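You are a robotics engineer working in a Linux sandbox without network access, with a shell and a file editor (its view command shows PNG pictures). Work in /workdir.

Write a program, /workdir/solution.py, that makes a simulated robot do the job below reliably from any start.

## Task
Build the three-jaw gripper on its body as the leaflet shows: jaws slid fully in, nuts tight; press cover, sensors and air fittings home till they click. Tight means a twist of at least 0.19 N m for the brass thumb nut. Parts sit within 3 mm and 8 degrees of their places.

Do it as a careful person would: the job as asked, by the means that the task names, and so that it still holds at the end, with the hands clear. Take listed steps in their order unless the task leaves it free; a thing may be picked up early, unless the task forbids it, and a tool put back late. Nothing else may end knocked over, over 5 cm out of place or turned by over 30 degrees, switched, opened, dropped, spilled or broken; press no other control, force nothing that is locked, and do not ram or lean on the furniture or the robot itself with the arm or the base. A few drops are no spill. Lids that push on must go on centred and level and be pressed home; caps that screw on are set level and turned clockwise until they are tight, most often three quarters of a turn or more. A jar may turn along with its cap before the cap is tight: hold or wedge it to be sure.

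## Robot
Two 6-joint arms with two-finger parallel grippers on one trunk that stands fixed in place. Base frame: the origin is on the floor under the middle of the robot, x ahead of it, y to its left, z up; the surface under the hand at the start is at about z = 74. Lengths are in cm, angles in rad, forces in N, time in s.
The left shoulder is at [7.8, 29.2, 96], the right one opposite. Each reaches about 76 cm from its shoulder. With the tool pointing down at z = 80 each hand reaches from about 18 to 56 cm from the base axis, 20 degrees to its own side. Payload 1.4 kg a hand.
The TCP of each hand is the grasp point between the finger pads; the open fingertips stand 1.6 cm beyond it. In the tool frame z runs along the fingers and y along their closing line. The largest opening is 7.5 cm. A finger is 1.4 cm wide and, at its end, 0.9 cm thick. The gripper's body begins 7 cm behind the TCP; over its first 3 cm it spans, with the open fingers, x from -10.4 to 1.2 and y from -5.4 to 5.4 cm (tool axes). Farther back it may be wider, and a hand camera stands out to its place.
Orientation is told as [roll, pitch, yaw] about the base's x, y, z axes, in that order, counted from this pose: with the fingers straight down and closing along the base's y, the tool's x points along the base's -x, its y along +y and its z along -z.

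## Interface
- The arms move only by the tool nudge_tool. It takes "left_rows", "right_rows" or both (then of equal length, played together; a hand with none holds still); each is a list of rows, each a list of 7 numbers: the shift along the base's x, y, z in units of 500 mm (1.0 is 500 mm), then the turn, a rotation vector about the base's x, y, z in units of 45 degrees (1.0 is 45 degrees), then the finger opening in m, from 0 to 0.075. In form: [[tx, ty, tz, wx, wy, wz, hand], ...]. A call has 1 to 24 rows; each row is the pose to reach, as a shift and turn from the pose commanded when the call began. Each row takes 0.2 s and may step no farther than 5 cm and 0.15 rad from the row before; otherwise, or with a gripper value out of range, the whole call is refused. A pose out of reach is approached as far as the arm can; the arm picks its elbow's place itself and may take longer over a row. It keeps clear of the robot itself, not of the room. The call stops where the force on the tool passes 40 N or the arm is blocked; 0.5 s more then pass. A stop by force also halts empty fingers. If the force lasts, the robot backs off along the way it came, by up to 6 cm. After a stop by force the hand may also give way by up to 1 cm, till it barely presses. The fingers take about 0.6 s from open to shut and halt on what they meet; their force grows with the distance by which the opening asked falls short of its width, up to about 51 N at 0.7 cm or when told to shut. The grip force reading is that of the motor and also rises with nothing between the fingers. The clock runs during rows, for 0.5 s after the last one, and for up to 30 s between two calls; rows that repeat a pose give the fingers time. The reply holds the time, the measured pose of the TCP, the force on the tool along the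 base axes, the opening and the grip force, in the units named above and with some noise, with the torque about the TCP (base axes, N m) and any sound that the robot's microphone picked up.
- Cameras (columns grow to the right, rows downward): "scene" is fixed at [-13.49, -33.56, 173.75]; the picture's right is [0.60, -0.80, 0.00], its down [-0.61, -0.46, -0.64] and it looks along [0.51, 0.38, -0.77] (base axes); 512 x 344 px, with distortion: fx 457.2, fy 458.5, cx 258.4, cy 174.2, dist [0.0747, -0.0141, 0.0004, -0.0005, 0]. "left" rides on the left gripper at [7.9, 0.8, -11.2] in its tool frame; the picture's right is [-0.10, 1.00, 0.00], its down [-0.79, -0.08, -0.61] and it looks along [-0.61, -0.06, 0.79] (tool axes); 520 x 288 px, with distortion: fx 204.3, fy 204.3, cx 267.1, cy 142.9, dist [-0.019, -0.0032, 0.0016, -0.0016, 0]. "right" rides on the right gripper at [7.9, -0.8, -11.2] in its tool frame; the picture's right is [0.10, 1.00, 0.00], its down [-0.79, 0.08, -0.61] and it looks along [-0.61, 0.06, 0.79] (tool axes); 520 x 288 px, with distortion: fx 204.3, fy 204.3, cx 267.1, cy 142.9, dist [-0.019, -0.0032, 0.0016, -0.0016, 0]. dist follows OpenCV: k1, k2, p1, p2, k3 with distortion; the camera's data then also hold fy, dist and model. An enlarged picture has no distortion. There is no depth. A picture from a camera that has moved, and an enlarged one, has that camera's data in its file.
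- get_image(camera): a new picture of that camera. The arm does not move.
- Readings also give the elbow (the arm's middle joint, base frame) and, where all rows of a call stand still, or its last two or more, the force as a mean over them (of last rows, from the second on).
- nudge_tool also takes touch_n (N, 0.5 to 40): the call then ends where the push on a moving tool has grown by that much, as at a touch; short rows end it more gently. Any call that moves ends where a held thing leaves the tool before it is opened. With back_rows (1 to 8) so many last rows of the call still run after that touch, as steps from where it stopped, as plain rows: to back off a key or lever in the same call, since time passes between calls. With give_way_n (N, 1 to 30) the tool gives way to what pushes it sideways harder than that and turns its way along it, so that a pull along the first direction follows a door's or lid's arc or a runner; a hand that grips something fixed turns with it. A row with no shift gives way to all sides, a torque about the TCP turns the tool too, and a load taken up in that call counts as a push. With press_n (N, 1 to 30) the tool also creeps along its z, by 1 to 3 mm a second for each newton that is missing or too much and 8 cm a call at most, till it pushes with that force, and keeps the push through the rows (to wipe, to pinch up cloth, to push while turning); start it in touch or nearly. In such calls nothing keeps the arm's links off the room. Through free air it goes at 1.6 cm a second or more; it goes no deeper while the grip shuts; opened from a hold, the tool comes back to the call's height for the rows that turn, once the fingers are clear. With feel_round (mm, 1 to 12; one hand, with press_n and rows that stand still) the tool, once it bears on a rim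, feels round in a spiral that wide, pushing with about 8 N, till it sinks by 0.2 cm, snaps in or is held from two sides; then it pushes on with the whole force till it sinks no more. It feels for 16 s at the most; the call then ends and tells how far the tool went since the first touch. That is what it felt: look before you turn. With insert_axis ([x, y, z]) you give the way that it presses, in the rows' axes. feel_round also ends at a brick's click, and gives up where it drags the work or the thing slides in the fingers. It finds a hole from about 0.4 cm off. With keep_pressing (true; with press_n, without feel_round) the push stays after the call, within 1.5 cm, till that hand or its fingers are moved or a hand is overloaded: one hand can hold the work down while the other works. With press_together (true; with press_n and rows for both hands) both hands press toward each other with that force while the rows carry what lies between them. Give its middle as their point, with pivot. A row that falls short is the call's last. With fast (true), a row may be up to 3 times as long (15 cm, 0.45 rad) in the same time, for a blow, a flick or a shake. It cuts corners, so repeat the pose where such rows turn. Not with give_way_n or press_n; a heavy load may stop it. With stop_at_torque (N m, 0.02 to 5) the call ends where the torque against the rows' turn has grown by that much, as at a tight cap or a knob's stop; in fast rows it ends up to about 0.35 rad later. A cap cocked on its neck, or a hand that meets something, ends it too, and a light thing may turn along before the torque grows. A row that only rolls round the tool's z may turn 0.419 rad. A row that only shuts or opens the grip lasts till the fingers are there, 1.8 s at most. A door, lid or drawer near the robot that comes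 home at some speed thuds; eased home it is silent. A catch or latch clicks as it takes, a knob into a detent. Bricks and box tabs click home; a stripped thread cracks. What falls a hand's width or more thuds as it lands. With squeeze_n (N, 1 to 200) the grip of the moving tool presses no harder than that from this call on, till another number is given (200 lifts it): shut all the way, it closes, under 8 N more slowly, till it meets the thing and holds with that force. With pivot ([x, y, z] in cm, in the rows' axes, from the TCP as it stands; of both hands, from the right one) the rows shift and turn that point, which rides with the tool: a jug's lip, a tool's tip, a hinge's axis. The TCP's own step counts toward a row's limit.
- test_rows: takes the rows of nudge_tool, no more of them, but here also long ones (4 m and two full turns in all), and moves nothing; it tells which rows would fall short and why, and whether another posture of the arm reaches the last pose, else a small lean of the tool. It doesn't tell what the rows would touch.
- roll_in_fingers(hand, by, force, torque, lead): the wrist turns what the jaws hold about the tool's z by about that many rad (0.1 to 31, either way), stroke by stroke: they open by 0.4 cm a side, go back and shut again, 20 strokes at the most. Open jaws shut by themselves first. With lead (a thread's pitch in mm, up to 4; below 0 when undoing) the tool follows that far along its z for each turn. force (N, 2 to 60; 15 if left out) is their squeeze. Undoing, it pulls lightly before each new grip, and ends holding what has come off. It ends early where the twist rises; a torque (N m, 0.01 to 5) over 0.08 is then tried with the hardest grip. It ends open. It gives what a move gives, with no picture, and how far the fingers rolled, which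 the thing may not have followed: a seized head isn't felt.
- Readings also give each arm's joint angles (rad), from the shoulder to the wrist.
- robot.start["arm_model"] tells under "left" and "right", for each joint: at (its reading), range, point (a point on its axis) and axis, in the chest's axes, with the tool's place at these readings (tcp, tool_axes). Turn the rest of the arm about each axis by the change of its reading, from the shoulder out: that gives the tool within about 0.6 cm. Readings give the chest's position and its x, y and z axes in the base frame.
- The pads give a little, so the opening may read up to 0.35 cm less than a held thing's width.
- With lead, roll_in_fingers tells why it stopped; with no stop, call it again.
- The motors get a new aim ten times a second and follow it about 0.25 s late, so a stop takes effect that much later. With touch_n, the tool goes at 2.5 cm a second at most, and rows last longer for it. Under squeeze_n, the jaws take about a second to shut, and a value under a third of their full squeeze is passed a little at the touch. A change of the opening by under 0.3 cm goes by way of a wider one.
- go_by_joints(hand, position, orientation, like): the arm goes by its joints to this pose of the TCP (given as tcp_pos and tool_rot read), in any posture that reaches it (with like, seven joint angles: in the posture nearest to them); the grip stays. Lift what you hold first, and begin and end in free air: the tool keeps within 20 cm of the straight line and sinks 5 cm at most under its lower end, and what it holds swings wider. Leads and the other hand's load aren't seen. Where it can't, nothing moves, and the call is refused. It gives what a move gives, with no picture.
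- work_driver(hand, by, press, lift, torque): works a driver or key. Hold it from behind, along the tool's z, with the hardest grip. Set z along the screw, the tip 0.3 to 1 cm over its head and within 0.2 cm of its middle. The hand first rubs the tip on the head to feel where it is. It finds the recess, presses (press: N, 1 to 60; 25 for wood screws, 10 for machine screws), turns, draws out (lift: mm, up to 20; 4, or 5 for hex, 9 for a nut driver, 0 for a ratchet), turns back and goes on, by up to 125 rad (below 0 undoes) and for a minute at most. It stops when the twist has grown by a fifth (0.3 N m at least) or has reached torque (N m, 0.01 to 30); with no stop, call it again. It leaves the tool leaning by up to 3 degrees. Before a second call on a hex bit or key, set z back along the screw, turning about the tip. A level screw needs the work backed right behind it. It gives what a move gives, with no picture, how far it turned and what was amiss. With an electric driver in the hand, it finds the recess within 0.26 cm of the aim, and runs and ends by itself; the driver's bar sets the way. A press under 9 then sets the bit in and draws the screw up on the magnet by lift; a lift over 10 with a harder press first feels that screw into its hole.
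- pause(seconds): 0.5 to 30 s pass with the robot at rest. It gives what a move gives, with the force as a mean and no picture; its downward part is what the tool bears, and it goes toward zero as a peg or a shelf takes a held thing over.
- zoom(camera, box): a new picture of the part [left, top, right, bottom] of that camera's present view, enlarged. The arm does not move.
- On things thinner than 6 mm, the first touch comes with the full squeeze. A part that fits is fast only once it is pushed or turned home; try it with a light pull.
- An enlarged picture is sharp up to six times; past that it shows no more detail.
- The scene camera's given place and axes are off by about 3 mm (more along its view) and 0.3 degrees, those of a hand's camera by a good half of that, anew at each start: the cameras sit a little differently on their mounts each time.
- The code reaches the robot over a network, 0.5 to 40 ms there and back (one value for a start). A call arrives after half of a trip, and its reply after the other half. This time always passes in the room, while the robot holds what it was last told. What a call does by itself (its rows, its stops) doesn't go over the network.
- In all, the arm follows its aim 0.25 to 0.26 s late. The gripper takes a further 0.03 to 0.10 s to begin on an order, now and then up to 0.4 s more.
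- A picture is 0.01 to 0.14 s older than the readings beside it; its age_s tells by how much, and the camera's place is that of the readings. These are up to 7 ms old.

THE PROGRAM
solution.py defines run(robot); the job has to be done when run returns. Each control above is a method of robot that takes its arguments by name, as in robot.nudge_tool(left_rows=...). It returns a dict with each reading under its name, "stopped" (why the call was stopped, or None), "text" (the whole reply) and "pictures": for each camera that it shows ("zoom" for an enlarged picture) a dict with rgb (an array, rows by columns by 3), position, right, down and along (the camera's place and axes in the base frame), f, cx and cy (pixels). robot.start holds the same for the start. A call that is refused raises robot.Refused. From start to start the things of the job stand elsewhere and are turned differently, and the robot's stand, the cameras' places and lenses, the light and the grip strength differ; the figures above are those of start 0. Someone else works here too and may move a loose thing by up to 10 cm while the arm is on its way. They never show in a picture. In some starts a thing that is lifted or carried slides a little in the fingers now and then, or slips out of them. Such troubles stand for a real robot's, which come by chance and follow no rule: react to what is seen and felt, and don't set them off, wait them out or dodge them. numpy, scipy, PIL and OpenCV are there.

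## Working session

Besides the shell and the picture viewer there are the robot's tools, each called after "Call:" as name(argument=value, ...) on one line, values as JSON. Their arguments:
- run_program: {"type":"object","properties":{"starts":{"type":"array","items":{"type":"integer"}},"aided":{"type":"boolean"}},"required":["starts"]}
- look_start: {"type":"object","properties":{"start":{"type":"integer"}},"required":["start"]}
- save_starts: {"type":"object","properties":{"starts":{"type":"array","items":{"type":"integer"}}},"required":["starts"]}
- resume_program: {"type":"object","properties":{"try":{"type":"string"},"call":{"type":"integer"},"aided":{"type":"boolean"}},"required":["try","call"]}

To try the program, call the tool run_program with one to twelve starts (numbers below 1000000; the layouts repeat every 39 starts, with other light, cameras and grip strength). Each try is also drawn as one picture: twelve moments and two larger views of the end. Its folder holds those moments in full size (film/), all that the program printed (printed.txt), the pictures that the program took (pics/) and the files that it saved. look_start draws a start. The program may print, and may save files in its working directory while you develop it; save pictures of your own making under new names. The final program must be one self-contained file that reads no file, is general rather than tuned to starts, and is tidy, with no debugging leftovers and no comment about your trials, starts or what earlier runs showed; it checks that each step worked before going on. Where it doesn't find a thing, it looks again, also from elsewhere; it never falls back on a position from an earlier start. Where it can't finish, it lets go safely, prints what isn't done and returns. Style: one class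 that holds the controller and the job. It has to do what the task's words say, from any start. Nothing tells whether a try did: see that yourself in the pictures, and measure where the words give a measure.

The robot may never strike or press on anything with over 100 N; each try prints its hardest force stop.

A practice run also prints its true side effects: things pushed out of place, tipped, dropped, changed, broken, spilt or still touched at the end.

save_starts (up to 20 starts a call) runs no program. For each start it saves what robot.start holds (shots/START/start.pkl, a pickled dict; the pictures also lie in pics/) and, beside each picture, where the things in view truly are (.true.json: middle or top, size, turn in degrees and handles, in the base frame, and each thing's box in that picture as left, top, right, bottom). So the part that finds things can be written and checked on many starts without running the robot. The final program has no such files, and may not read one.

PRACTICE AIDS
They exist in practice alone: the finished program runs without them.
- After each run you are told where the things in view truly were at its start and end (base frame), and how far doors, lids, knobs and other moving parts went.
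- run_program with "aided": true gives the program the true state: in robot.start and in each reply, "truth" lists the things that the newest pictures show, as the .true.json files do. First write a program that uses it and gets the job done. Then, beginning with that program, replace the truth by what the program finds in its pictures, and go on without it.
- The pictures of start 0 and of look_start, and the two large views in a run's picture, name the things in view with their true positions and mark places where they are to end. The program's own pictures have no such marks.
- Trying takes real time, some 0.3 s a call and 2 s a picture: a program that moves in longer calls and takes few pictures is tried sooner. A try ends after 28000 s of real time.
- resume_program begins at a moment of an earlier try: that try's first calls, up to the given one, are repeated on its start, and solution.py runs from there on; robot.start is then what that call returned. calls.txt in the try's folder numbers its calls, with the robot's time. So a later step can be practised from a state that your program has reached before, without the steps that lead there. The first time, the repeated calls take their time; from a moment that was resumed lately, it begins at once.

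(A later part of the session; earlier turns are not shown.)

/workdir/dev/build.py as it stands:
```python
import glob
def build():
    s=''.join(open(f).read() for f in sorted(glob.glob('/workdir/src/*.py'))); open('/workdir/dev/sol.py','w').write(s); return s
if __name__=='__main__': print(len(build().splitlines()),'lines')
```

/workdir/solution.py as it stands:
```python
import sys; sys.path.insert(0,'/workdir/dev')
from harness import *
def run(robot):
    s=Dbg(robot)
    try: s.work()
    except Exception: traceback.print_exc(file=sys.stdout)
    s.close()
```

Call:
run_program(starts=[183,188,191,192,194,166,170,190,171,173,175,179])

```text
start 183: the program ran to its end; ended at 2070 s after 1323 calls; force stops 0; side effects: none; picture: runs/047_start183/film.png
truly, at the start (base frame, cm): red buffer ring middle [30.3, 10.5, 74.6], turned -172.0 degrees; steel piston middle [20.1, -2.1, 75.7], turned -14.0 degrees; dark steel jaw middle [49.6, 10.4, 76.9], turned -28.0 degrees; blue stepped block middle [25.9, 27.0, 75.1], turned -76.0 degrees; green grip sleeve middle [25.9, -14.6, 75.1], turned 16.0 degrees; dark steel jaw middle [31.7, 20.8, 76.9], turned -113.0 degrees; blue stepped block middle [42.2, 21.7, 75.1], turned 110.0 degrees; green grip sleeve middle [25.4, -6.3, 75.1], turned 152.0 degrees; dark steel jaw middle [45.0, 30.8, 76.9], turned -46.0 degrees; blue stepped block middle [55.3, 30.7, 75.1], turned -167.0 degrees; green grip sleeve middle [31.9, -28.0, 75.1], turned 92.0 degrees; black round cover middle [41.2, 11.0, 74.7], turned -133.0 degrees; brass thumb nut middle [51.5, -0.4, 74.7], turned -61.0 degrees; brass thumb nut middle [38.3, -19.9, 74.7], turned -98.0 degrees; brass thumb nut middle [51.9, -20.1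, 74.7], turned -147.0 degrees; orange sensor middle [33.3, 1.6, 77.5], turned 123.0 degrees
truly, at the end (base frame, cm): dark steel jaw middle [37.4, -7.8, 81.1], turned -121.0 degrees; blue stepped block middle [36.8, -8.8, 80.8], turned -121.0 degrees; green grip sleeve middle [42.9, -5.0, 82.2], turned 72.0 degrees; dark steel jaw middle [42.3, -5.0, 81.1], turned -1.0 degrees; blue stepped block middle [36.8, -1.1, 80.8], turned 120.0 degrees; green grip sleeve middle [37.0, -1.4, 82.2], turned -179.0 degrees; dark steel jaw middle [37.3, -2.1, 81.1], turned 119.0 degrees; blue stepped block middle [43.4, -5.0, 80.8], turned -1.0 degrees; black round cover middle [39.0, -4.9, 80.4], turned -177.0 degrees; brass thumb nut middle [43.0, -5.0, 84.0], turned -94.0 degrees; brass thumb nut middle [37.0, -8.4, 84.0], turned -38.0 degrees; brass thumb nut middle [37.0, -1.5, 84.0], turned -175.0 degrees; orange sensor middle [31.0, -8.9, 78.6], turned 144.0 degrees; blue air fitting middle [31.0, -6.3, 77.9], turned -9.0 degrees; blue air fitting middle [31.0, -3.7, 77.9], turned 146.0 degrees
Trouble: the robot's stand is in the way to the piston.
Trouble: the right arm was stopped: stopped in row 9 (right hand): the held thing left the tool; the commanded pose is now the measured one.
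The gripper is built.
real 4040 cpu 446

start 188: the program ran to its end; ended at 2223 s after 1421 calls; force stops 1, the hardest at 40 N; side effects: none; picture: runs/047_start188/film.png
truly, at the start (base frame, cm): red buffer ring middle [25.4, 25.1, 74.6], turned -82.0 degrees; steel piston middle [33.5, -15.8, 75.7], turned 113.0 degrees; dark steel jaw middle [33.3, 17.8, 76.9], turned 98.0 degrees; blue stepped block middle [41.4, 22.8, 75.1], turned -133.0 degrees; green grip sleeve middle [44.8, -36.9, 75.1], turned 117.0 degrees; dark steel jaw middle [43.8, 27.7, 76.9], turned 1.0 degrees; blue stepped block middle [55.0, 42.5, 75.1], turned 84.0 degrees; green grip sleeve middle [23.9, -3.1, 75.1], turned 91.0 degrees; dark steel jaw middle [31.6, 7.9, 76.9], turned -27.0 degrees; blue stepped block middle [35.2, 34.4, 75.1], turned -35.0 degrees; green grip sleeve middle [60.1, -15.8, 75.1], turned -113.0 degrees; black round cover middle [53.6, 30.4, 74.7], turned -117.0 degrees; brass thumb nut middle [28.8, -34.8, 74.7], turned 27.0 degrees; brass thumb nut middle [57.8, -20.1, 74.7], turned 5.0 degrees; brass thumb nut middle [37.5, -33.3, 74.7], turned 71.0 degrees; orange sensor middle [41.6, -6.1, 77.5], turned 5.0 degrees
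truly, at the end (base frame, cm): dark steel jaw middle [47.2, 0.0, 81.1], turned -1.0 degrees; blue stepped block middle [41.8, 3.9, 80.8], turned 119.0 degrees; green grip sleeve middle [42.0, -3.4, 82.2], turned -97.0 degrees; blue stepped block middle [48.4, 0.0, 80.8], turned -1.0 degrees; dark steel jaw middle [42.3, -2.8, 81.1], turned -121.0 degrees; blue stepped block middle [41.8, -3.8, 80.8], turned -121.0 degrees; green grip sleeve middle [47.9, 0.0, 82.2], turned -140.0 degrees; black round cover middle [44.0, 0.0, 80.4], turned -124.0 degrees; brass thumb nut middle [47.9, 0.0, 84.0], turned 147.0 degrees; brass thumb nut middle [42.0, 3.4, 84.0], turned 18.0 degrees; brass thumb nut middle [42.0, -3.4, 84.0], turned 175.0 degrees; orange sensor middle [36.0, -3.9, 78.6], turned 33.0 degrees; orange sensor middle [36.0, 3.9, 78.6], turned -14.0 degrees; blue air fitting middle [36.0, -1.3, 77.9], turned -70.0 degrees; blue air fitting middle [36.0, 1.3, 77.9], turned 136.0 degrees
Trouble: no steady view of the fitting.
Trouble: the fitting cannot be gripped as planned.
Trouble: the right arm was stopped: stopped in row 3 (right hand): the force on the tool passed its limit at 40 N (the readings are from after the stop); the commanded pose is now the measured one.
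The gripper is built.
real 4107 cpu 486

start 191: the program ran to its end; ended at 1906 s after 1260 calls; force stops 0; side effects: none; picture: runs/047_start191/film.png
truly, at the start (base frame, cm): red buffer ring middle [27.2, 8.9, 74.6], turned -40.0 degrees; steel piston middle [43.7, 16.4, 75.7], turned -79.0 degrees; dark steel jaw middle [22.9, 16.2, 76.9], turned 91.0 degrees; blue stepped block middle [43.2, 35.6, 75.1], turned -145.0 degrees; green grip sleeve middle [24.1, -4.7, 75.1], turned -176.0 degrees; dark steel jaw middle [28.5, 35.2, 76.9], turned 87.0 degrees; blue stepped block middle [27.9, 44.0, 75.1], turned -81.0 degrees; green grip sleeve middle [30.7, -14.1, 75.1], turned -70.0 degrees; dark steel jaw middle [37.7, 23.1, 76.9], turned 124.0 degrees; blue stepped block middle [40.8, 29.4, 75.1], turned -27.0 degrees; green grip sleeve middle [54.5, 10.1, 75.1], turned -134.0 degrees; black round cover middle [51.9, 19.8, 74.7], turned -6.0 degrees; brass thumb nut middle [36.1, -20.6, 74.7], turned 13.0 degrees; brass thumb nut middle [51.6, -12.8, 74.7], turned -121.0 degrees; brass thumb nut middle [62.2, -23.2, 74.7], turned 67.0 degrees; orange sensor middle [29.4, -5.1, 74.7], turned -9.0 degrees
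truly, at the end (base frame, cm): dark steel jaw middle [42.2, 5.0, 81.1], turned -1.0 degrees; blue stepped block middle [36.8, 8.9, 80.8], turned 118.0 degrees; blue stepped block middle [43.3, 5.0, 80.8], turned 1.0 degrees; green grip sleeve middle [42.8, 5.0, 82.2], turned -29.0 degrees; dark steel jaw middle [37.3, 2.1, 81.1], turned -121.0 degrees; blue stepped block middle [36.7, 1.1, 80.8], turned -122.0 degrees; green grip sleeve middle [37.0, 1.6, 82.2], turned 148.0 degrees; black round cover middle [38.9, 5.0, 80.4], turned -8.0 degrees; brass thumb nut middle [37.0, 1.6, 84.0], turned 104.0 degrees; brass thumb nut middle [37.0, 8.4, 84.0], turned -126.0 degrees; brass thumb nut middle [42.9, 5.0, 84.0], turned 95.0 degrees; orange sensor middle [31.0, 8.9, 78.6], turned -35.0 degrees; orange sensor middle [31.0, 1.1, 78.6], turned 121.0 degrees; blue air fitting middle [31.0, 6.3, 77.9], turned 136.0 degrees; blue air fitting middle [31.0, 3.7, 77.9], turned 15.0 degrees
The gripper is built.
real 3688 cpu 384

start 192: the program ran to its end; ended at 2312 s after 1465 calls; force stops 0; side effects: none; picture: runs/047_start192/film.png
truly, at the start (base frame, cm): red buffer ring middle [37.8, -2.8, 74.6], turned -177.0 degrees; steel piston middle [44.6, 14.1, 75.7], turned -98.0 degrees; dark steel jaw middle [55.6, 34.4, 76.9], turned 96.0 degrees; blue stepped block middle [48.6, 6.6, 75.1], turned -166.0 degrees; green grip sleeve middle [39.1, -10.2, 75.1], turned -152.0 degrees; dark steel jaw middle [52.9, 18.5, 76.9], turned 71.0 degrees; blue stepped block middle [39.4, 23.3, 75.1], turned 123.0 degrees; green grip sleeve middle [52.5, -23.2, 75.1], turned -22.0 degrees; dark steel jaw middle [58.3, -0.9, 76.9], turned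 161.0 degrees; blue stepped block middle [32.7, 13.8, 75.1], turned 40.0 degrees; green grip sleeve middle [42.6, -37.6, 75.1], turned 47.0 degrees; black round cover middle [38.7, 5.3, 74.7], turned 7.0 degrees; brass thumb nut middle [65.7, -27.5, 74.7], turned 136.0 degrees; brass thumb nut middle [45.7, -29.7, 74.7], turned 129.0 degrees; brass thumb nut middle [46.5, -22.7, 74.7], turned -71.0 degrees; orange sensor middle [69.4, -37.2, 76.7], turned 113.0 degrees
truly, at the end (base frame, cm): blue stepped block middle [51.8, -13.8, 80.8], turned -120.0 degrees; green grip sleeve middle [52.1, -6.5, 82.2], turned -39.0 degrees; dark steel jaw middle [52.3, -7.1, 81.1], turned 119.0 degrees; blue stepped block middle [51.8, -6.1, 80.8], turned 120.0 degrees; green grip sleeve middle [52.1, -13.3, 82.2], turned 23.0 degrees; dark steel jaw middle [52.4, -12.8, 81.1], turned -121.0 degrees; blue stepped block middle [58.4, -10.0, 80.8], turned -1.0 degrees; green grip sleeve middle [58.0, -10.0, 82.2], turned 145.0 degrees; black round cover middle [54.0, -10.0, 80.4], turned -173.0 degrees; brass thumb nut middle [58.0, -10.0, 84.0], turned 130.0 degrees; brass thumb nut middle [52.0, -13.4, 84.0], turned -160.0 degrees; brass thumb nut middle [52.0, -6.6, 84.0], turned -7.0 degrees; orange sensor middle [46.0, -6.1, 78.6], turned -174.0 degrees; orange sensor middle [46.0, -13.9, 78.6], turned -113.0 degrees; blue air fitting middle [46.0, -11.3, 77.9], turned -124.0 degrees; blue air fitting middle [46.0, -8.7, 77.9], turned -169.0 degrees
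The gripper is built.
real 4385 cpu 473

start 194: the program ran to its end; ended at 2137 s after 1347 calls; force stops 1, the hardest at 40 N; side effects: none; picture: runs/047_start194/film.png
truly, at the start (base frame, cm): red buffer ring middle [41.9, 16.5, 74.6], turned 119.0 degrees; steel piston middle [41.0, 9.7, 75.7], turned -63.0 degrees; dark steel jaw middle [30.8, -19.1, 76.9], turned 75.0 degrees; blue stepped block middle [28.7, -8.0, 75.1], turned -96.0 degrees; green grip sleeve middle [59.9, -12.0, 75.1], turned -66.0 degrees; dark steel jaw middle [25.8, 6.6, 76.9], turned 45.0 degrees; blue stepped block middle [31.1, 36.0, 75.1], turned -18.0 degrees; green grip sleeve middle [54.5, -14.6, 75.1], turned 63.0 degrees; dark steel jaw middle [28.4, 23.9, 76.9], turned 88.0 degrees; blue stepped block middle [34.3, 17.5, 75.1], turned 19.0 degrees; green grip sleeve middle [36.2, -16.2, 75.1], turned 97.0 degrees; black round cover middle [54.9, 6.6, 74.7], turned 70.0 degrees; brass thumb nut middle [45.9, -46.0, 74.7], turned -72.0 degrees; brass thumb nut middle [30.2, -34.5, 74.7], turned 86.0 degrees; brass thumb nut middle [39.4, -24.4, 74.7], turned -5.0 degrees; orange sensor middle [45.0, -34.7, 76.7], turned 36.0 degrees
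truly, at the end (base frame, cm): dark steel jaw middle [42.3, -2.2, 81.1], turned 119.0 degrees; blue stepped block middle [41.7, -8.9, 80.8], turned -120.0 degrees; green grip sleeve middle [42.0, -1.6, 82.2], turned -10.0 degrees; dark steel jaw middle [42.3, -7.9, 81.1], turned -121.0 degrees; blue stepped block middle [41.7, -1.2, 80.8], turned 119.0 degrees; green grip sleeve middle [48.0, -5.0, 82.2], turned 59.0 degrees; dark steel jaw middle [47.2, -5.0, 81.1], turned -1.0 degrees; blue stepped block middle [48.4, -5.0, 80.8], turned -1.0 degrees; green grip sleeve middle [42.0, -8.5, 82.2], turned -150.0 degrees; black round cover middle [44.0, -5.0, 80.4], turned 32.0 degrees; brass thumb nut middle [42.0, -1.6, 84.0], turned -39.0 degrees; brass thumb nut middle [47.9, -5.0, 84.0], turned -165.0 degrees; brass thumb nut middle [42.0, -8.4, 84.0], turned 68.0 degrees; orange sensor middle [36.0, -1.1, 78.6], turned 74.0 degrees; orange sensor middle [36.0, -8.8, 78.6], turned 12.0 degrees; blue air fitting middle [36.0, -3.7, 77.9], turned 73.0 degrees
Trouble: the left arm was stopped: stopped in row 1 (left hand): the force on the tool passed its limit at 40 N (the readings are from after the stop); the commanded pose is now the measured one.
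The gripper is built.
real 3941 cpu 435

start 166: the program ran to its end; ended at 2171 s after 1380 calls; force stops 0; side effects: none; picture: runs/047_start166/film.png
truly, at the start (base frame, cm): red buffer ring middle [34.7, 22.3, 74.6], turned -161.0 degrees; steel piston middle [43.0, 11.3, 75.7], turned 155.0 degrees; dark steel jaw middle [35.4, 11.8, 76.9], turned 72.0 degrees; blue stepped block middle [47.4, 25.8, 75.1], turned -26.0 degrees; green grip sleeve middle [36.8, -23.6, 75.1], turned 7.0 degrees; dark steel jaw middle [49.7, 11.0, 76.9], turned -75.0 degrees; blue stepped block middle [55.8, 9.8, 75.1], turned 159.0 degrees; green grip sleeve middle [35.3, -6.8, 75.1], turned 29.0 degrees; dark steel jaw middle [72.0, 38.1, 76.9], turned -9.0 degrees; blue stepped block middle [65.1, 0.7, 75.1], turned 123.0 degrees; green grip sleeve middle [33.9, -43.0, 75.1], turned 65.0 degrees; black round cover middle [66.9, 19.4, 74.7], turned -167.0 degrees; brass thumb nut middle [69.1, -35.4, 74.7], turned 15.0 degrees; brass thumb nut middle [42.6, -38.7, 74.7], turned 123.0 degrees; brass thumb nut middle [51.4, -18.0, 74.7], turned 78.0 degrees; orange sensor middle [45.9, -29.5, 76.7], turned 133.0 degrees
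truly, at the end (base frame, cm): dark steel jaw middle [52.4, -2.2, 81.1], turned 119.0 degrees; blue stepped block middle [58.5, -5.0, 80.8], turned -2.0 degrees; green grip sleeve middle [58.0, -5.0, 82.2], turned 88.0 degrees; blue stepped block middle [51.8, -1.1, 80.8], turned 120.0 degrees; green grip sleeve middle [52.1, -8.4, 82.2], turned 118.0 degrees; dark steel jaw middle [57.3, -5.0, 81.1], turned -1.0 degrees; blue stepped block middle [51.8, -8.8, 80.8], turned -120.0 degrees; green grip sleeve middle [52.1, -1.6, 82.2], turned 89.0 degrees; black round cover middle [54.0, -5.0, 80.4], turned 155.0 degrees; brass thumb nut middle [58.0, -5.0, 84.0], turned 38.0 degrees; brass thumb nut middle [52.0, -8.4, 84.0], turned -144.0 degrees; brass thumb nut middle [52.0, -1.6, 84.0], turned 61.0 degrees; orange sensor middle [46.0, -8.9, 78.6], turned 146.0 degrees; orange sensor middle [46.0, -1.1, 78.6], turned -149.0 degrees; blue air fitting middle [46.0, -6.3, 77.9], turned 111.0 degrees; blue air fitting middle [46.0, -3.7, 77.9], turned -26.0 degrees
The gripper is built.
real 3977 cpu 452

start 170: the program ran to its end; ended at 2288 s after 1462 calls; force stops 0; side effects: none; picture: runs/047_start170/film.png
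truly, at the start (base frame, cm): red buffer ring middle [41.6, 10.6, 74.6], turned -136.0 degrees; steel piston middle [65.8, 3.3, 75.7], turned 47.0 degrees; dark steel jaw middle [38.4, 18.0, 76.9], turned -43.0 degrees; blue stepped block middle [59.6, 32.0, 75.1], turned 131.0 degrees; green grip sleeve middle [32.7, -17.4, 75.1], turned -73.0 degrees; dark steel jaw middle [42.7, 47.7, 76.9], turned 122.0 degrees; blue stepped block middle [49.0, 39.5, 75.1], turned -115.0 degrees; green grip sleeve middle [49.9, -13.8, 75.1], turned 18.0 degrees; dark steel jaw middle [64.5, 11.2, 76.9], turned 49.0 degrees; blue stepped block middle [53.2, 12.1, 75.1], turned -11.0 degrees; green grip sleeve middle [33.8, 9.9, 75.1], turned -62.0 degrees; black round cover middle [64.9, -15.9, 74.7], turned -66.0 degrees; brass thumb nut middle [35.2, -22.9, 74.7], turned -86.0 degrees; brass thumb nut middle [77.9, -18.7, 74.7], turned -38.0 degrees; brass thumb nut middle [62.0, -32.7, 74.7], turned -107.0 degrees; orange sensor middle [55.0, -40.1, 76.7], turned -155.0 degrees
truly, at the end (base frame, cm): dark steel jaw middle [47.3, -2.9, 81.1], turned -121.0 degrees; blue stepped block middle [46.8, -3.9, 80.8], turned -120.0 degrees; green grip sleeve middle [52.9, 0.0, 82.2], turned -36.0 degrees; blue stepped block middle [46.8, 3.9, 80.8], turned 119.0 degrees; green grip sleeve middle [47.0, -3.4, 82.2], turned 37.0 degrees; dark steel jaw middle [52.2, 0.0, 81.1], turned 0.0 degrees; blue stepped block middle [53.5, 0.0, 80.8], turned -1.0 degrees; green grip sleeve middle [47.0, 3.4, 82.2], turned -166.0 degrees; black round cover middle [48.9, 0.0, 80.4], turned -1.0 degrees; brass thumb nut middle [47.0, 3.4, 84.0], turned -76.0 degrees; brass thumb nut middle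 [52.9, 0.0, 84.0], turned -19.0 degrees; brass thumb nut middle [47.0, -3.5, 84.0], turned -94.0 degrees; orange sensor middle [41.0, 3.9, 78.6], turned -49.0 degrees; orange sensor middle [41.0, -3.9, 78.6], turned 35.0 degrees; blue air fitting middle [41.0, -1.3, 77.9], turned -69.0 degrees; blue air fitting middle [41.0, 1.3, 77.9], turned -53.0 degrees
The gripper is built.
real 4217 cpu 466

start 190: the program ran to its end; ended at 1970 s after 1295 calls; force stops 0; side effects: none; picture: runs/047_start190/film.png
truly, at the start (base frame, cm): red buffer ring middle [29.9, -17.0, 74.6], turned 11.0 degrees; steel piston middle [47.6, 21.8, 75.7], turned -114.0 degrees; dark steel jaw middle [28.7, 37.2, 76.9], turned 140.0 degrees; blue stepped block middle [28.1, 31.2, 75.1], turned -125.0 degrees; green grip sleeve middle [62.9, -12.2, 75.1], turned -31.0 degrees; dark steel jaw middle [43.2, 10.0, 76.9], turned -178.0 degrees; blue stepped block middle [29.1, 6.3, 75.1], turned 49.0 degrees; green grip sleeve middle [29.5, -11.5, 75.1], turned -88.0 degrees; dark steel jaw middle [42.7, 28.3, 76.9], turned 31.0 degrees; blue stepped block middle [39.5, 4.6, 75.1], turned -116.0 degrees; green grip sleeve middle [46.1, -22.4, 75.1], turned 177.0 degrees; black round cover middle [55.7, 1.2, 74.7], turned 125.0 degrees; brass thumb nut middle [23.8, -36.5, 74.7], turned -110.0 degrees; brass thumb nut middle [40.3, -26.2, 74.7], turned -19.0 degrees; brass thumb nut middle [62.0, -19.8, 74.7], turned 43.0 degrees; orange sensor middle [49.2, -3.0, 77.5], turned 91.0 degrees
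truly, at the end (base frame, cm): dark steel jaw middle [47.3, -10.0, 81.1], turned -1.0 degrees; blue stepped block middle [48.4, -10.0, 80.8], turned -1.0 degrees; green grip sleeve middle [47.9, -10.1, 82.2], turned -60.0 degrees; dark steel jaw middle [42.4, -7.2, 81.1], turned 120.0 degrees; blue stepped block middle [41.8, -6.1, 80.8], turned 119.0 degrees; green grip sleeve middle [42.1, -6.5, 82.2], turned -133.0 degrees; dark steel jaw middle [42.4, -12.8, 81.1], turned -121.0 degrees; blue stepped block middle [41.8, -13.8, 80.8], turned -122.0 degrees; green grip sleeve middle [42.0, -13.4, 82.2], turned -101.0 degrees; black round cover middle [44.0, -10.0, 80.4], turned 141.0 degrees; brass thumb nut middle [42.0, -6.6, 84.0], turned 82.0 degrees; brass thumb nut middle [42.0, -13.4, 84.0], turned 34.0 degrees; brass thumb nut middle [48.0, -10.0, 84.0], turned 40.0 degrees; orange sensor middle [36.0, -6.1, 78.6], turned 139.0 degrees; orange sensor middle [36.0, -13.9, 78.6], turned 93.0 degrees; blue air fitting middle [36.0, -11.3, 77.9], turned -75.0 degrees
Trouble: the block has been moved.
The gripper is built.
real 3767 cpu 431

start 171: the program ran to its end; ended at 2040 s after 1300 calls; force stops 0; side effects: none; picture: runs/047_start171/film.png
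truly, at the start (base frame, cm): red buffer ring middle [57.8, 44.5, 74.6], turned -161.0 degrees; steel piston middle [52.5, 53.6, 75.7], turned -178.0 degrees; dark steel jaw middle [32.6, 21.2, 76.9], turned -107.0 degrees; blue stepped block middle [37.9, 22.8, 75.1], turned 100.0 degrees; green grip sleeve middle [46.8, 21.2, 75.1], turned 5.0 degrees; dark steel jaw middle [43.0, 41.4, 76.9], turned 71.0 degrees; blue stepped block middle [31.1, 50.7, 75.1], turned 133.0 degrees; dark steel jaw middle [52.7, 31.7, 76.9], turned 164.0 degrees; blue stepped block middle [49.7, 47.2, 75.1], turned -119.0 degrees; green grip sleeve middle [31.7, -33.1, 75.1], turned 97.0 degrees; black round cover middle [26.1, 16.1, 74.7], turned -158.0 degrees; brass thumb nut middle [26.1, 4.8, 74.7], turned 131.0 degrees; brass thumb nut middle [44.0, -4.9, 74.7], turned 105.0 degrees; brass thumb nut middle [27.6, -14.9, 74.7], turned -49.0 degrees; orange sensor middle [55.9, 1.1, 76.7], turned 91.0 degrees; orange sensor middle [34.5, -26.7, 76.7], turned 164.0 degrees
truly, at the end (base frame, cm): dark steel jaw middle [47.3, 10.0, 81.1], turned -1.0 degrees; blue stepped block middle [48.4, 9.9, 80.8], turned -2.0 degrees; green grip sleeve middle [42.0, 13.4, 82.2], turned -35.0 degrees; blue stepped block middle [41.8, 13.9, 80.8], turned 120.0 degrees; green grip sleeve middle [42.0, 6.6, 82.2], turned -135.0 degrees; dark steel jaw middle [42.3, 7.1, 81.1], turned -121.0 degrees; blue stepped block middle [41.7, 6.2, 80.8], turned -121.0 degrees; green grip sleeve middle [47.9, 10.0, 82.2], turned 55.0 degrees; black round cover middle [44.0, 10.0, 80.4], turned -48.0 degrees; brass thumb nut middle [42.0, 6.5, 84.0], turned 162.0 degrees; brass thumb nut middle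 [48.0, 10.0, 84.0], turned 100.0 degrees; brass thumb nut middle [42.0, 13.4, 84.0], turned -38.0 degrees; orange sensor middle [36.0, 13.9, 78.6], turned 143.0 degrees; orange sensor middle [36.0, 6.1, 78.6], turned -19.0 degrees; blue air fitting middle [36.0, 8.7, 77.9], turned -2.0 degrees; blue air fitting middle [36.0, 11.3, 77.9], turned 8.0 degrees
The gripper is built.
real 3827 cpu 439

start 173: the program ran to its end; ended at 1920 s after 1201 calls; force stops 0; side effects: none; picture: runs/047_start173/film.png
truly, at the start (base frame, cm): red buffer ring middle [33.9, 41.3, 74.6], turned -39.0 degrees; steel piston middle [42.1, 15.7, 75.7], turned 19.0 degrees; dark steel jaw middle [30.5, 19.8, 76.9], turned -47.0 degrees; blue stepped block middle [49.2, 22.3, 75.1], turned -84.0 degrees; green grip sleeve middle [28.2, -39.4, 75.1], turned -112.0 degrees; dark steel jaw middle [19.9, 20.6, 76.9], turned -44.0 degrees; blue stepped block middle [40.1, 42.2, 75.1], turned 104.0 degrees; green grip sleeve middle [34.3, -32.8, 75.1], turned 45.0 degrees; dark steel jaw middle [23.3, -2.1, 76.9], turned 109.0 degrees; blue stepped block middle [35.9, 32.7, 75.1], turned 40.0 degrees; green grip sleeve middle [23.9, -15.3, 75.1], turned -174.0 degrees; black round cover middle [42.7, 28.5, 74.7], turned 163.0 degrees; brass thumb nut middle [28.6, -29.8, 74.7], turned 125.0 degrees; brass thumb nut middle [32.0, -23.8, 74.7], turned -86.0 degrees; brass thumb nut middle [51.9, -7.0, 74.7], turned 125.0 degrees; orange sensor middle [33.8, -10.7, 76.7], turned -134.0 degrees
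truly, at the end (base frame, cm): blue stepped block middle [43.4, -0.1, 80.8], turned -2.0 degrees; green grip sleeve middle [42.9, -0.1, 82.2], turned 23.0 degrees; dark steel jaw middle [42.2, 0.0, 81.1], turned -1.0 degrees; blue stepped block middle [36.8, 3.9, 80.8], turned 120.0 degrees; green grip sleeve middle [37.0, -3.5, 82.2], turned -164.0 degrees; dark steel jaw middle [37.3, -2.9, 81.1], turned -121.0 degrees; blue stepped block middle [36.7, -3.9, 80.8], turned -121.0 degrees; green grip sleeve middle [37.1, 3.5, 82.2], turned -143.0 degrees; black round cover middle [39.0, 0.0, 80.4], turned -126.0 degrees; brass thumb nut middle [42.9, 0.0, 84.0], turned -133.0 degrees; brass thumb nut middle [37.0, -3.5, 84.0], turned -175.0 degrees; brass thumb nut middle [37.0, 3.4, 84.0], turned 111.0 degrees; orange sensor middle [31.0, 3.9, 78.6], turned -12.0 degrees; orange sensor middle [31.0, -3.9, 78.6], turned -18.0 degrees; blue air fitting middle [31.0, 1.3, 77.9], turned 145.0 degrees; blue air fitting middle [31.0, -1.3, 77.9], turned 27.0 degrees
Trouble: the right arm was stopped: stopped in row 1 (right hand): the arm was blocked (hand on something outside); the commanded pose is now the measured one.
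The gripper is built.
real 3633 cpu 397

start 175: the program ran to its end; ended at 1855 s after 1187 calls; force stops 0; side effects: none; picture: runs/047_start175/film.png
truly, at the start (base frame, cm): red buffer ring middle [30.4, -0.1, 74.6], turned -7.0 degrees; steel piston middle [51.6, 41.6, 75.7], turned 44.0 degrees; dark steel jaw middle [43.5, 23.9, 76.9], turned -68.0 degrees; blue stepped block middle [35.4, 25.4, 75.1], turned -132.0 degrees; green grip sleeve middle [59.5, 12.2, 75.1], turned -64.0 degrees; dark steel jaw middle [24.2, 48.6, 76.9], turned 97.0 degrees; blue stepped block middle [34.7, 50.5, 75.1], turned -90.0 degrees; green grip sleeve middle [30.6, 9.9, 75.1], turned 158.0 degrees; dark steel jaw middle [31.4, 35.9, 76.9], turned 13.0 degrees; blue stepped block middle [39.6, 31.6, 75.1], turned -39.0 degrees; green grip sleeve middle [25.0, -30.0, 75.1], turned -122.0 degrees; black round cover middle [58.5, 19.9, 74.7], turned -131.0 degrees; brass thumb nut middle [35.1, -11.6, 74.7], turned -149.0 degrees; brass thumb nut middle [43.8, -13.1, 74.7], turned -146.0 degrees; brass thumb nut middle [26.0, -21.3, 74.7], turned 23.0 degrees; orange sensor middle [58.9, -10.0, 76.7], turned 64.0 degrees
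truly, at the end (base frame, cm): blue stepped block middle [41.7, 6.2, 80.8], turned -121.0 degrees; green grip sleeve middle [47.9, 10.0, 82.2], turned -33.0 degrees; dark steel jaw middle [47.2, 10.0, 81.1], turned -1.0 degrees; blue stepped block middle [41.8, 13.9, 80.8], turned 118.0 degrees; green grip sleeve middle [42.0, 13.4, 82.2], turned -134.0 degrees; dark steel jaw middle [42.3, 7.1, 81.1], turned -121.0 degrees; blue stepped block middle [48.4, 10.0, 80.8], turned -2.0 degrees; green grip sleeve middle [42.0, 6.6, 82.2], turned 14.0 degrees; black round cover middle [43.9, 10.0, 80.4], turned -4.0 degrees; brass thumb nut middle [42.0, 13.4, 84.0], turned -155.0 degrees; brass thumb nut middle [47.9, 10.0, 84.0], turned -135.0 degrees; brass thumb nut middle [42.0, 6.5, 84.0], turned 44.0 degrees; orange sensor middle [36.0, 13.9, 78.6], turned 140.0 degrees; orange sensor middle [36.0, 6.1, 78.6], turned 13.0 degrees; blue air fitting middle [36.0, 11.3, 77.9], turned -55.0 degrees; blue air fitting middle [36.0, 8.7, 77.9], turned 75.0 degrees
The gripper is built.
real 3738 cpu 380

start 179: the program ran to its end; ended at 1975 s after 1250 calls; force stops 0; side effects: none; picture: runs/047_start179/film.png
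truly, at the start (base frame, cm): red buffer ring middle [35.4, 41.2, 74.6], turned -112.0 degrees; steel piston middle [37.2, 22.9, 75.7], turned -134.0 degrees; dark steel jaw middle [46.4, 43.1, 76.9], turned -131.0 degrees; blue stepped block middle [29.7, 3.3, 75.1], turned -33.0 degrees; green grip sleeve middle [31.4, -4.1, 75.1], turned -107.0 degrees; dark steel jaw middle [25.7, 35.9, 76.9], turned -136.0 degrees; blue stepped block middle [47.0, 24.0, 75.1], turned -58.0 degrees; green grip sleeve middle [37.0, -19.3, 75.1], turned 17.0 degrees; dark steel jaw middle [49.2, 36.3, 76.9], turned -43.0 degrees; blue stepped block middle [31.3, 29.8, 75.1], turned 101.0 degrees; green grip sleeve middle [42.0, -28.7, 75.1], turned 146.0 degrees; black round cover middle [57.6, -5.3, 74.7], turned 166.0 degrees; brass thumb nut middle [58.9, 16.1, 74.7], turned 124.0 degrees; brass thumb nut middle [36.1, -31.4, 74.7], turned -63.0 degrees; brass thumb nut middle [66.0, -18.7, 74.7], turned -154.0 degrees; orange sensor middle [44.2, 16.3, 76.7], turned 134.0 degrees
truly, at the end (base frame, cm): dark steel jaw middle [42.3, 7.8, 81.1], turned 119.0 degrees; blue stepped block middle [41.7, 1.2, 80.8], turned -122.0 degrees; green grip sleeve middle [42.0, 8.5, 82.2], turned -58.0 degrees; dark steel jaw middle [47.2, 5.0, 81.1], turned -1.0 degrees; blue stepped block middle [48.4, 5.0, 80.8], turned 1.0 degrees; green grip sleeve middle [47.9, 5.0, 82.2], turned 95.0 degrees; dark steel jaw middle [42.3, 2.1, 81.1], turned -121.0 degrees; blue stepped block middle [41.8, 8.9, 80.8], turned 120.0 degrees; green grip sleeve middle [42.0, 1.5, 82.2], turned -68.0 degrees; black round cover middle [44.0, 5.0, 80.4], turned -109.0 degrees; brass thumb nut middle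 [42.0, 8.4, 84.0], turned 110.0 degrees; brass thumb nut middle [42.0, 1.5, 84.0], turned -125.0 degrees; brass thumb nut middle [47.9, 5.0, 84.0], turned -142.0 degrees; orange sensor middle [36.0, 8.9, 78.6], turned 85.0 degrees
The gripper is built.
real 3802 cpu 407
```

```bash
cd /workdir; ls; ls runs | tail -30; wc -l src/*.py; cat dev/release.py
```

```text
dev
pics
runs
shots
solution.py
src
start0
tmp
045_start131
045_start133
045_start148
045_start150
045_start151
045_start154
046_start127
046_start154
046_start156
046_start157
046_start160
046_start162
046_start164
046_start165
046_start167
046_start168
046_start177
046_start182
047_start166
047_start170
047_start171
047_start173
047_start175
047_start179
047_start183
047_start188
047_start190
047_start191
047_start192
047_start194
   271 src/a_geom.py
   102 src/b_parts.py
   253 src/c_vision.py
    98 src/d_detect.py
   377 src/e_robot.py
   445 src/f_map.py
   367 src/g_skills.py
   174 src/h_job.py
  2087 total
import ast,sys,re
sys.path.insert(0,'/workdir/dev')
from build import build
s=build(); tree=ast.parse(s); drop=set()
def dbg(e):
    if isinstance(e,ast.IfExp): return dbg(e.body)
    return isinstance(e,ast.Call) and isinstance(e.func,ast.Attribute) and e.func.attr in('show','log') and getattr(e.func.value,'id','')=='self'
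for n in ast.walk(tree):
    if isinstance(n,ast.Expr) and dbg(n.value): drop|=set(range(n.lineno,n.end_lineno+1))
    if isinstance(n,ast.FunctionDef) and n.name in('show','log'): drop|=set(range(n.lineno-1,n.end_lineno+1))
out=''.join(l for k,l in enumerate(s.splitlines(True),1) if k not in drop)
out=out.replace('rest=-1, ','')
t=ast.parse(out)
open(sys.argv[1] if len(sys.argv)>1 else '/workdir/solution.py','w').write(out)
print(len(out.splitlines()),'lines; long:',[k for k,l in enumerate(out.splitlines(),1) if len(l)>120])
# names that are never read
for f in ast.walk(t):
    if isinstance(f,ast.FunctionDef):
        st={n.id for n in ast.walk(f) if isinstance(n,ast.Name) and isinstance(n.ctx,ast.Store)}|{a.arg for a in f.args.args}
        ld={n.id for n in ast.walk(f) if isinstance(n,ast.Name) and isinstance(n.ctx,ast.Load)}
        u=st-ld-{'_','self'}
        if u: print('unused in',f.name,u)
names=re.findall(r'\w+',out)
for n in ast.walk(t):
    if isinstance(n,ast.FunctionDef) and names.count(n.name)<2: print('unused def',n.name)
for n in t.body:
    if isinstance(n,ast.Assign):
        for m in ast.walk(n.targets[0]):
            if isinstance(m,ast.Name) and names.count(m.id)<2: print('unused const',m.id)
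```

```bash
cd /workdir; grep -n -i -B12 -A12 "force\b.*stop\|STOP\|blocked" runs/047_start188/log.txt | cut -c1-200 | head -150
```

```text
754-[1258 2002s] v/470_inspect []
755-[1258 2002s] v/471_scan 2
756-[1259 2002s] v/472_inspect [('fitting', 1, 0.54)]
757-[1266 2019s] v/473_inspect []
758-[1266 2019s] v/474_scan 3
759-[1267 2019s] v/475_inspect [('fitting', 1, 0.65)]
760-[1271 2024s] v/476_between 0.664 [ 0.008 -0.084 -0.036] [ 0.004  0.001 -0.001]
761-[1273 2026s] SHORT t: 2026.0
762-left_tcp_pos: [27.05, 56.81, 98.03]
763-left_tool_rot: [-0.054, -0.213, 0.969]
764-left_ft_force: [0.5, 0.4, 0.7]
765-left
766:[1273 2026s] TROUBLE the right arm was stopped: stopped in row 3 (right hand): the force on the tool passed its limit at 40 N (the readings are from after the stop); the commanded pose is now the 
767-[1277 2029s] v/477_scan 3
768-[1277 2029s] plan fitting (np.float64(12.686339513042796), 'right', array([28.306, -7.787, 74.849]), array([ 40., -16.,  75.]))
769-[1282 2036s] v/478_inspect []
770-[1282 2036s] v/479_scan 3
771-[1283 2036s] v/480_inspect [('fitting', 1, 0.64)]
772-[1287 2042s] v/481_between 0.669 [-0.017 -0.006 -0.035] [-0.     0.002  0.01 ]
773-[1289 2046s] reach [-0.348 -0.087  0.419]
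774-[1290 2049s] reach [-0.342 -0.08   0.383]
775-[1291 2052s] reach [-0.326 -0.057  0.378]
776-[1292 2052s] v/482_between 0.759 [-0.055  0.073 -0.071] [-0.003 -0.002  0.007]
777-[1293 2053s] gripped fitting right 1.37 1.5 pitch 46.175
778-[1295 2054s] v/483_held 0.774 0.778 [ 0.058 -0.003 -0.031 -0.009  0.019  0.011] [ 0.122 -0.003  1.432]
```

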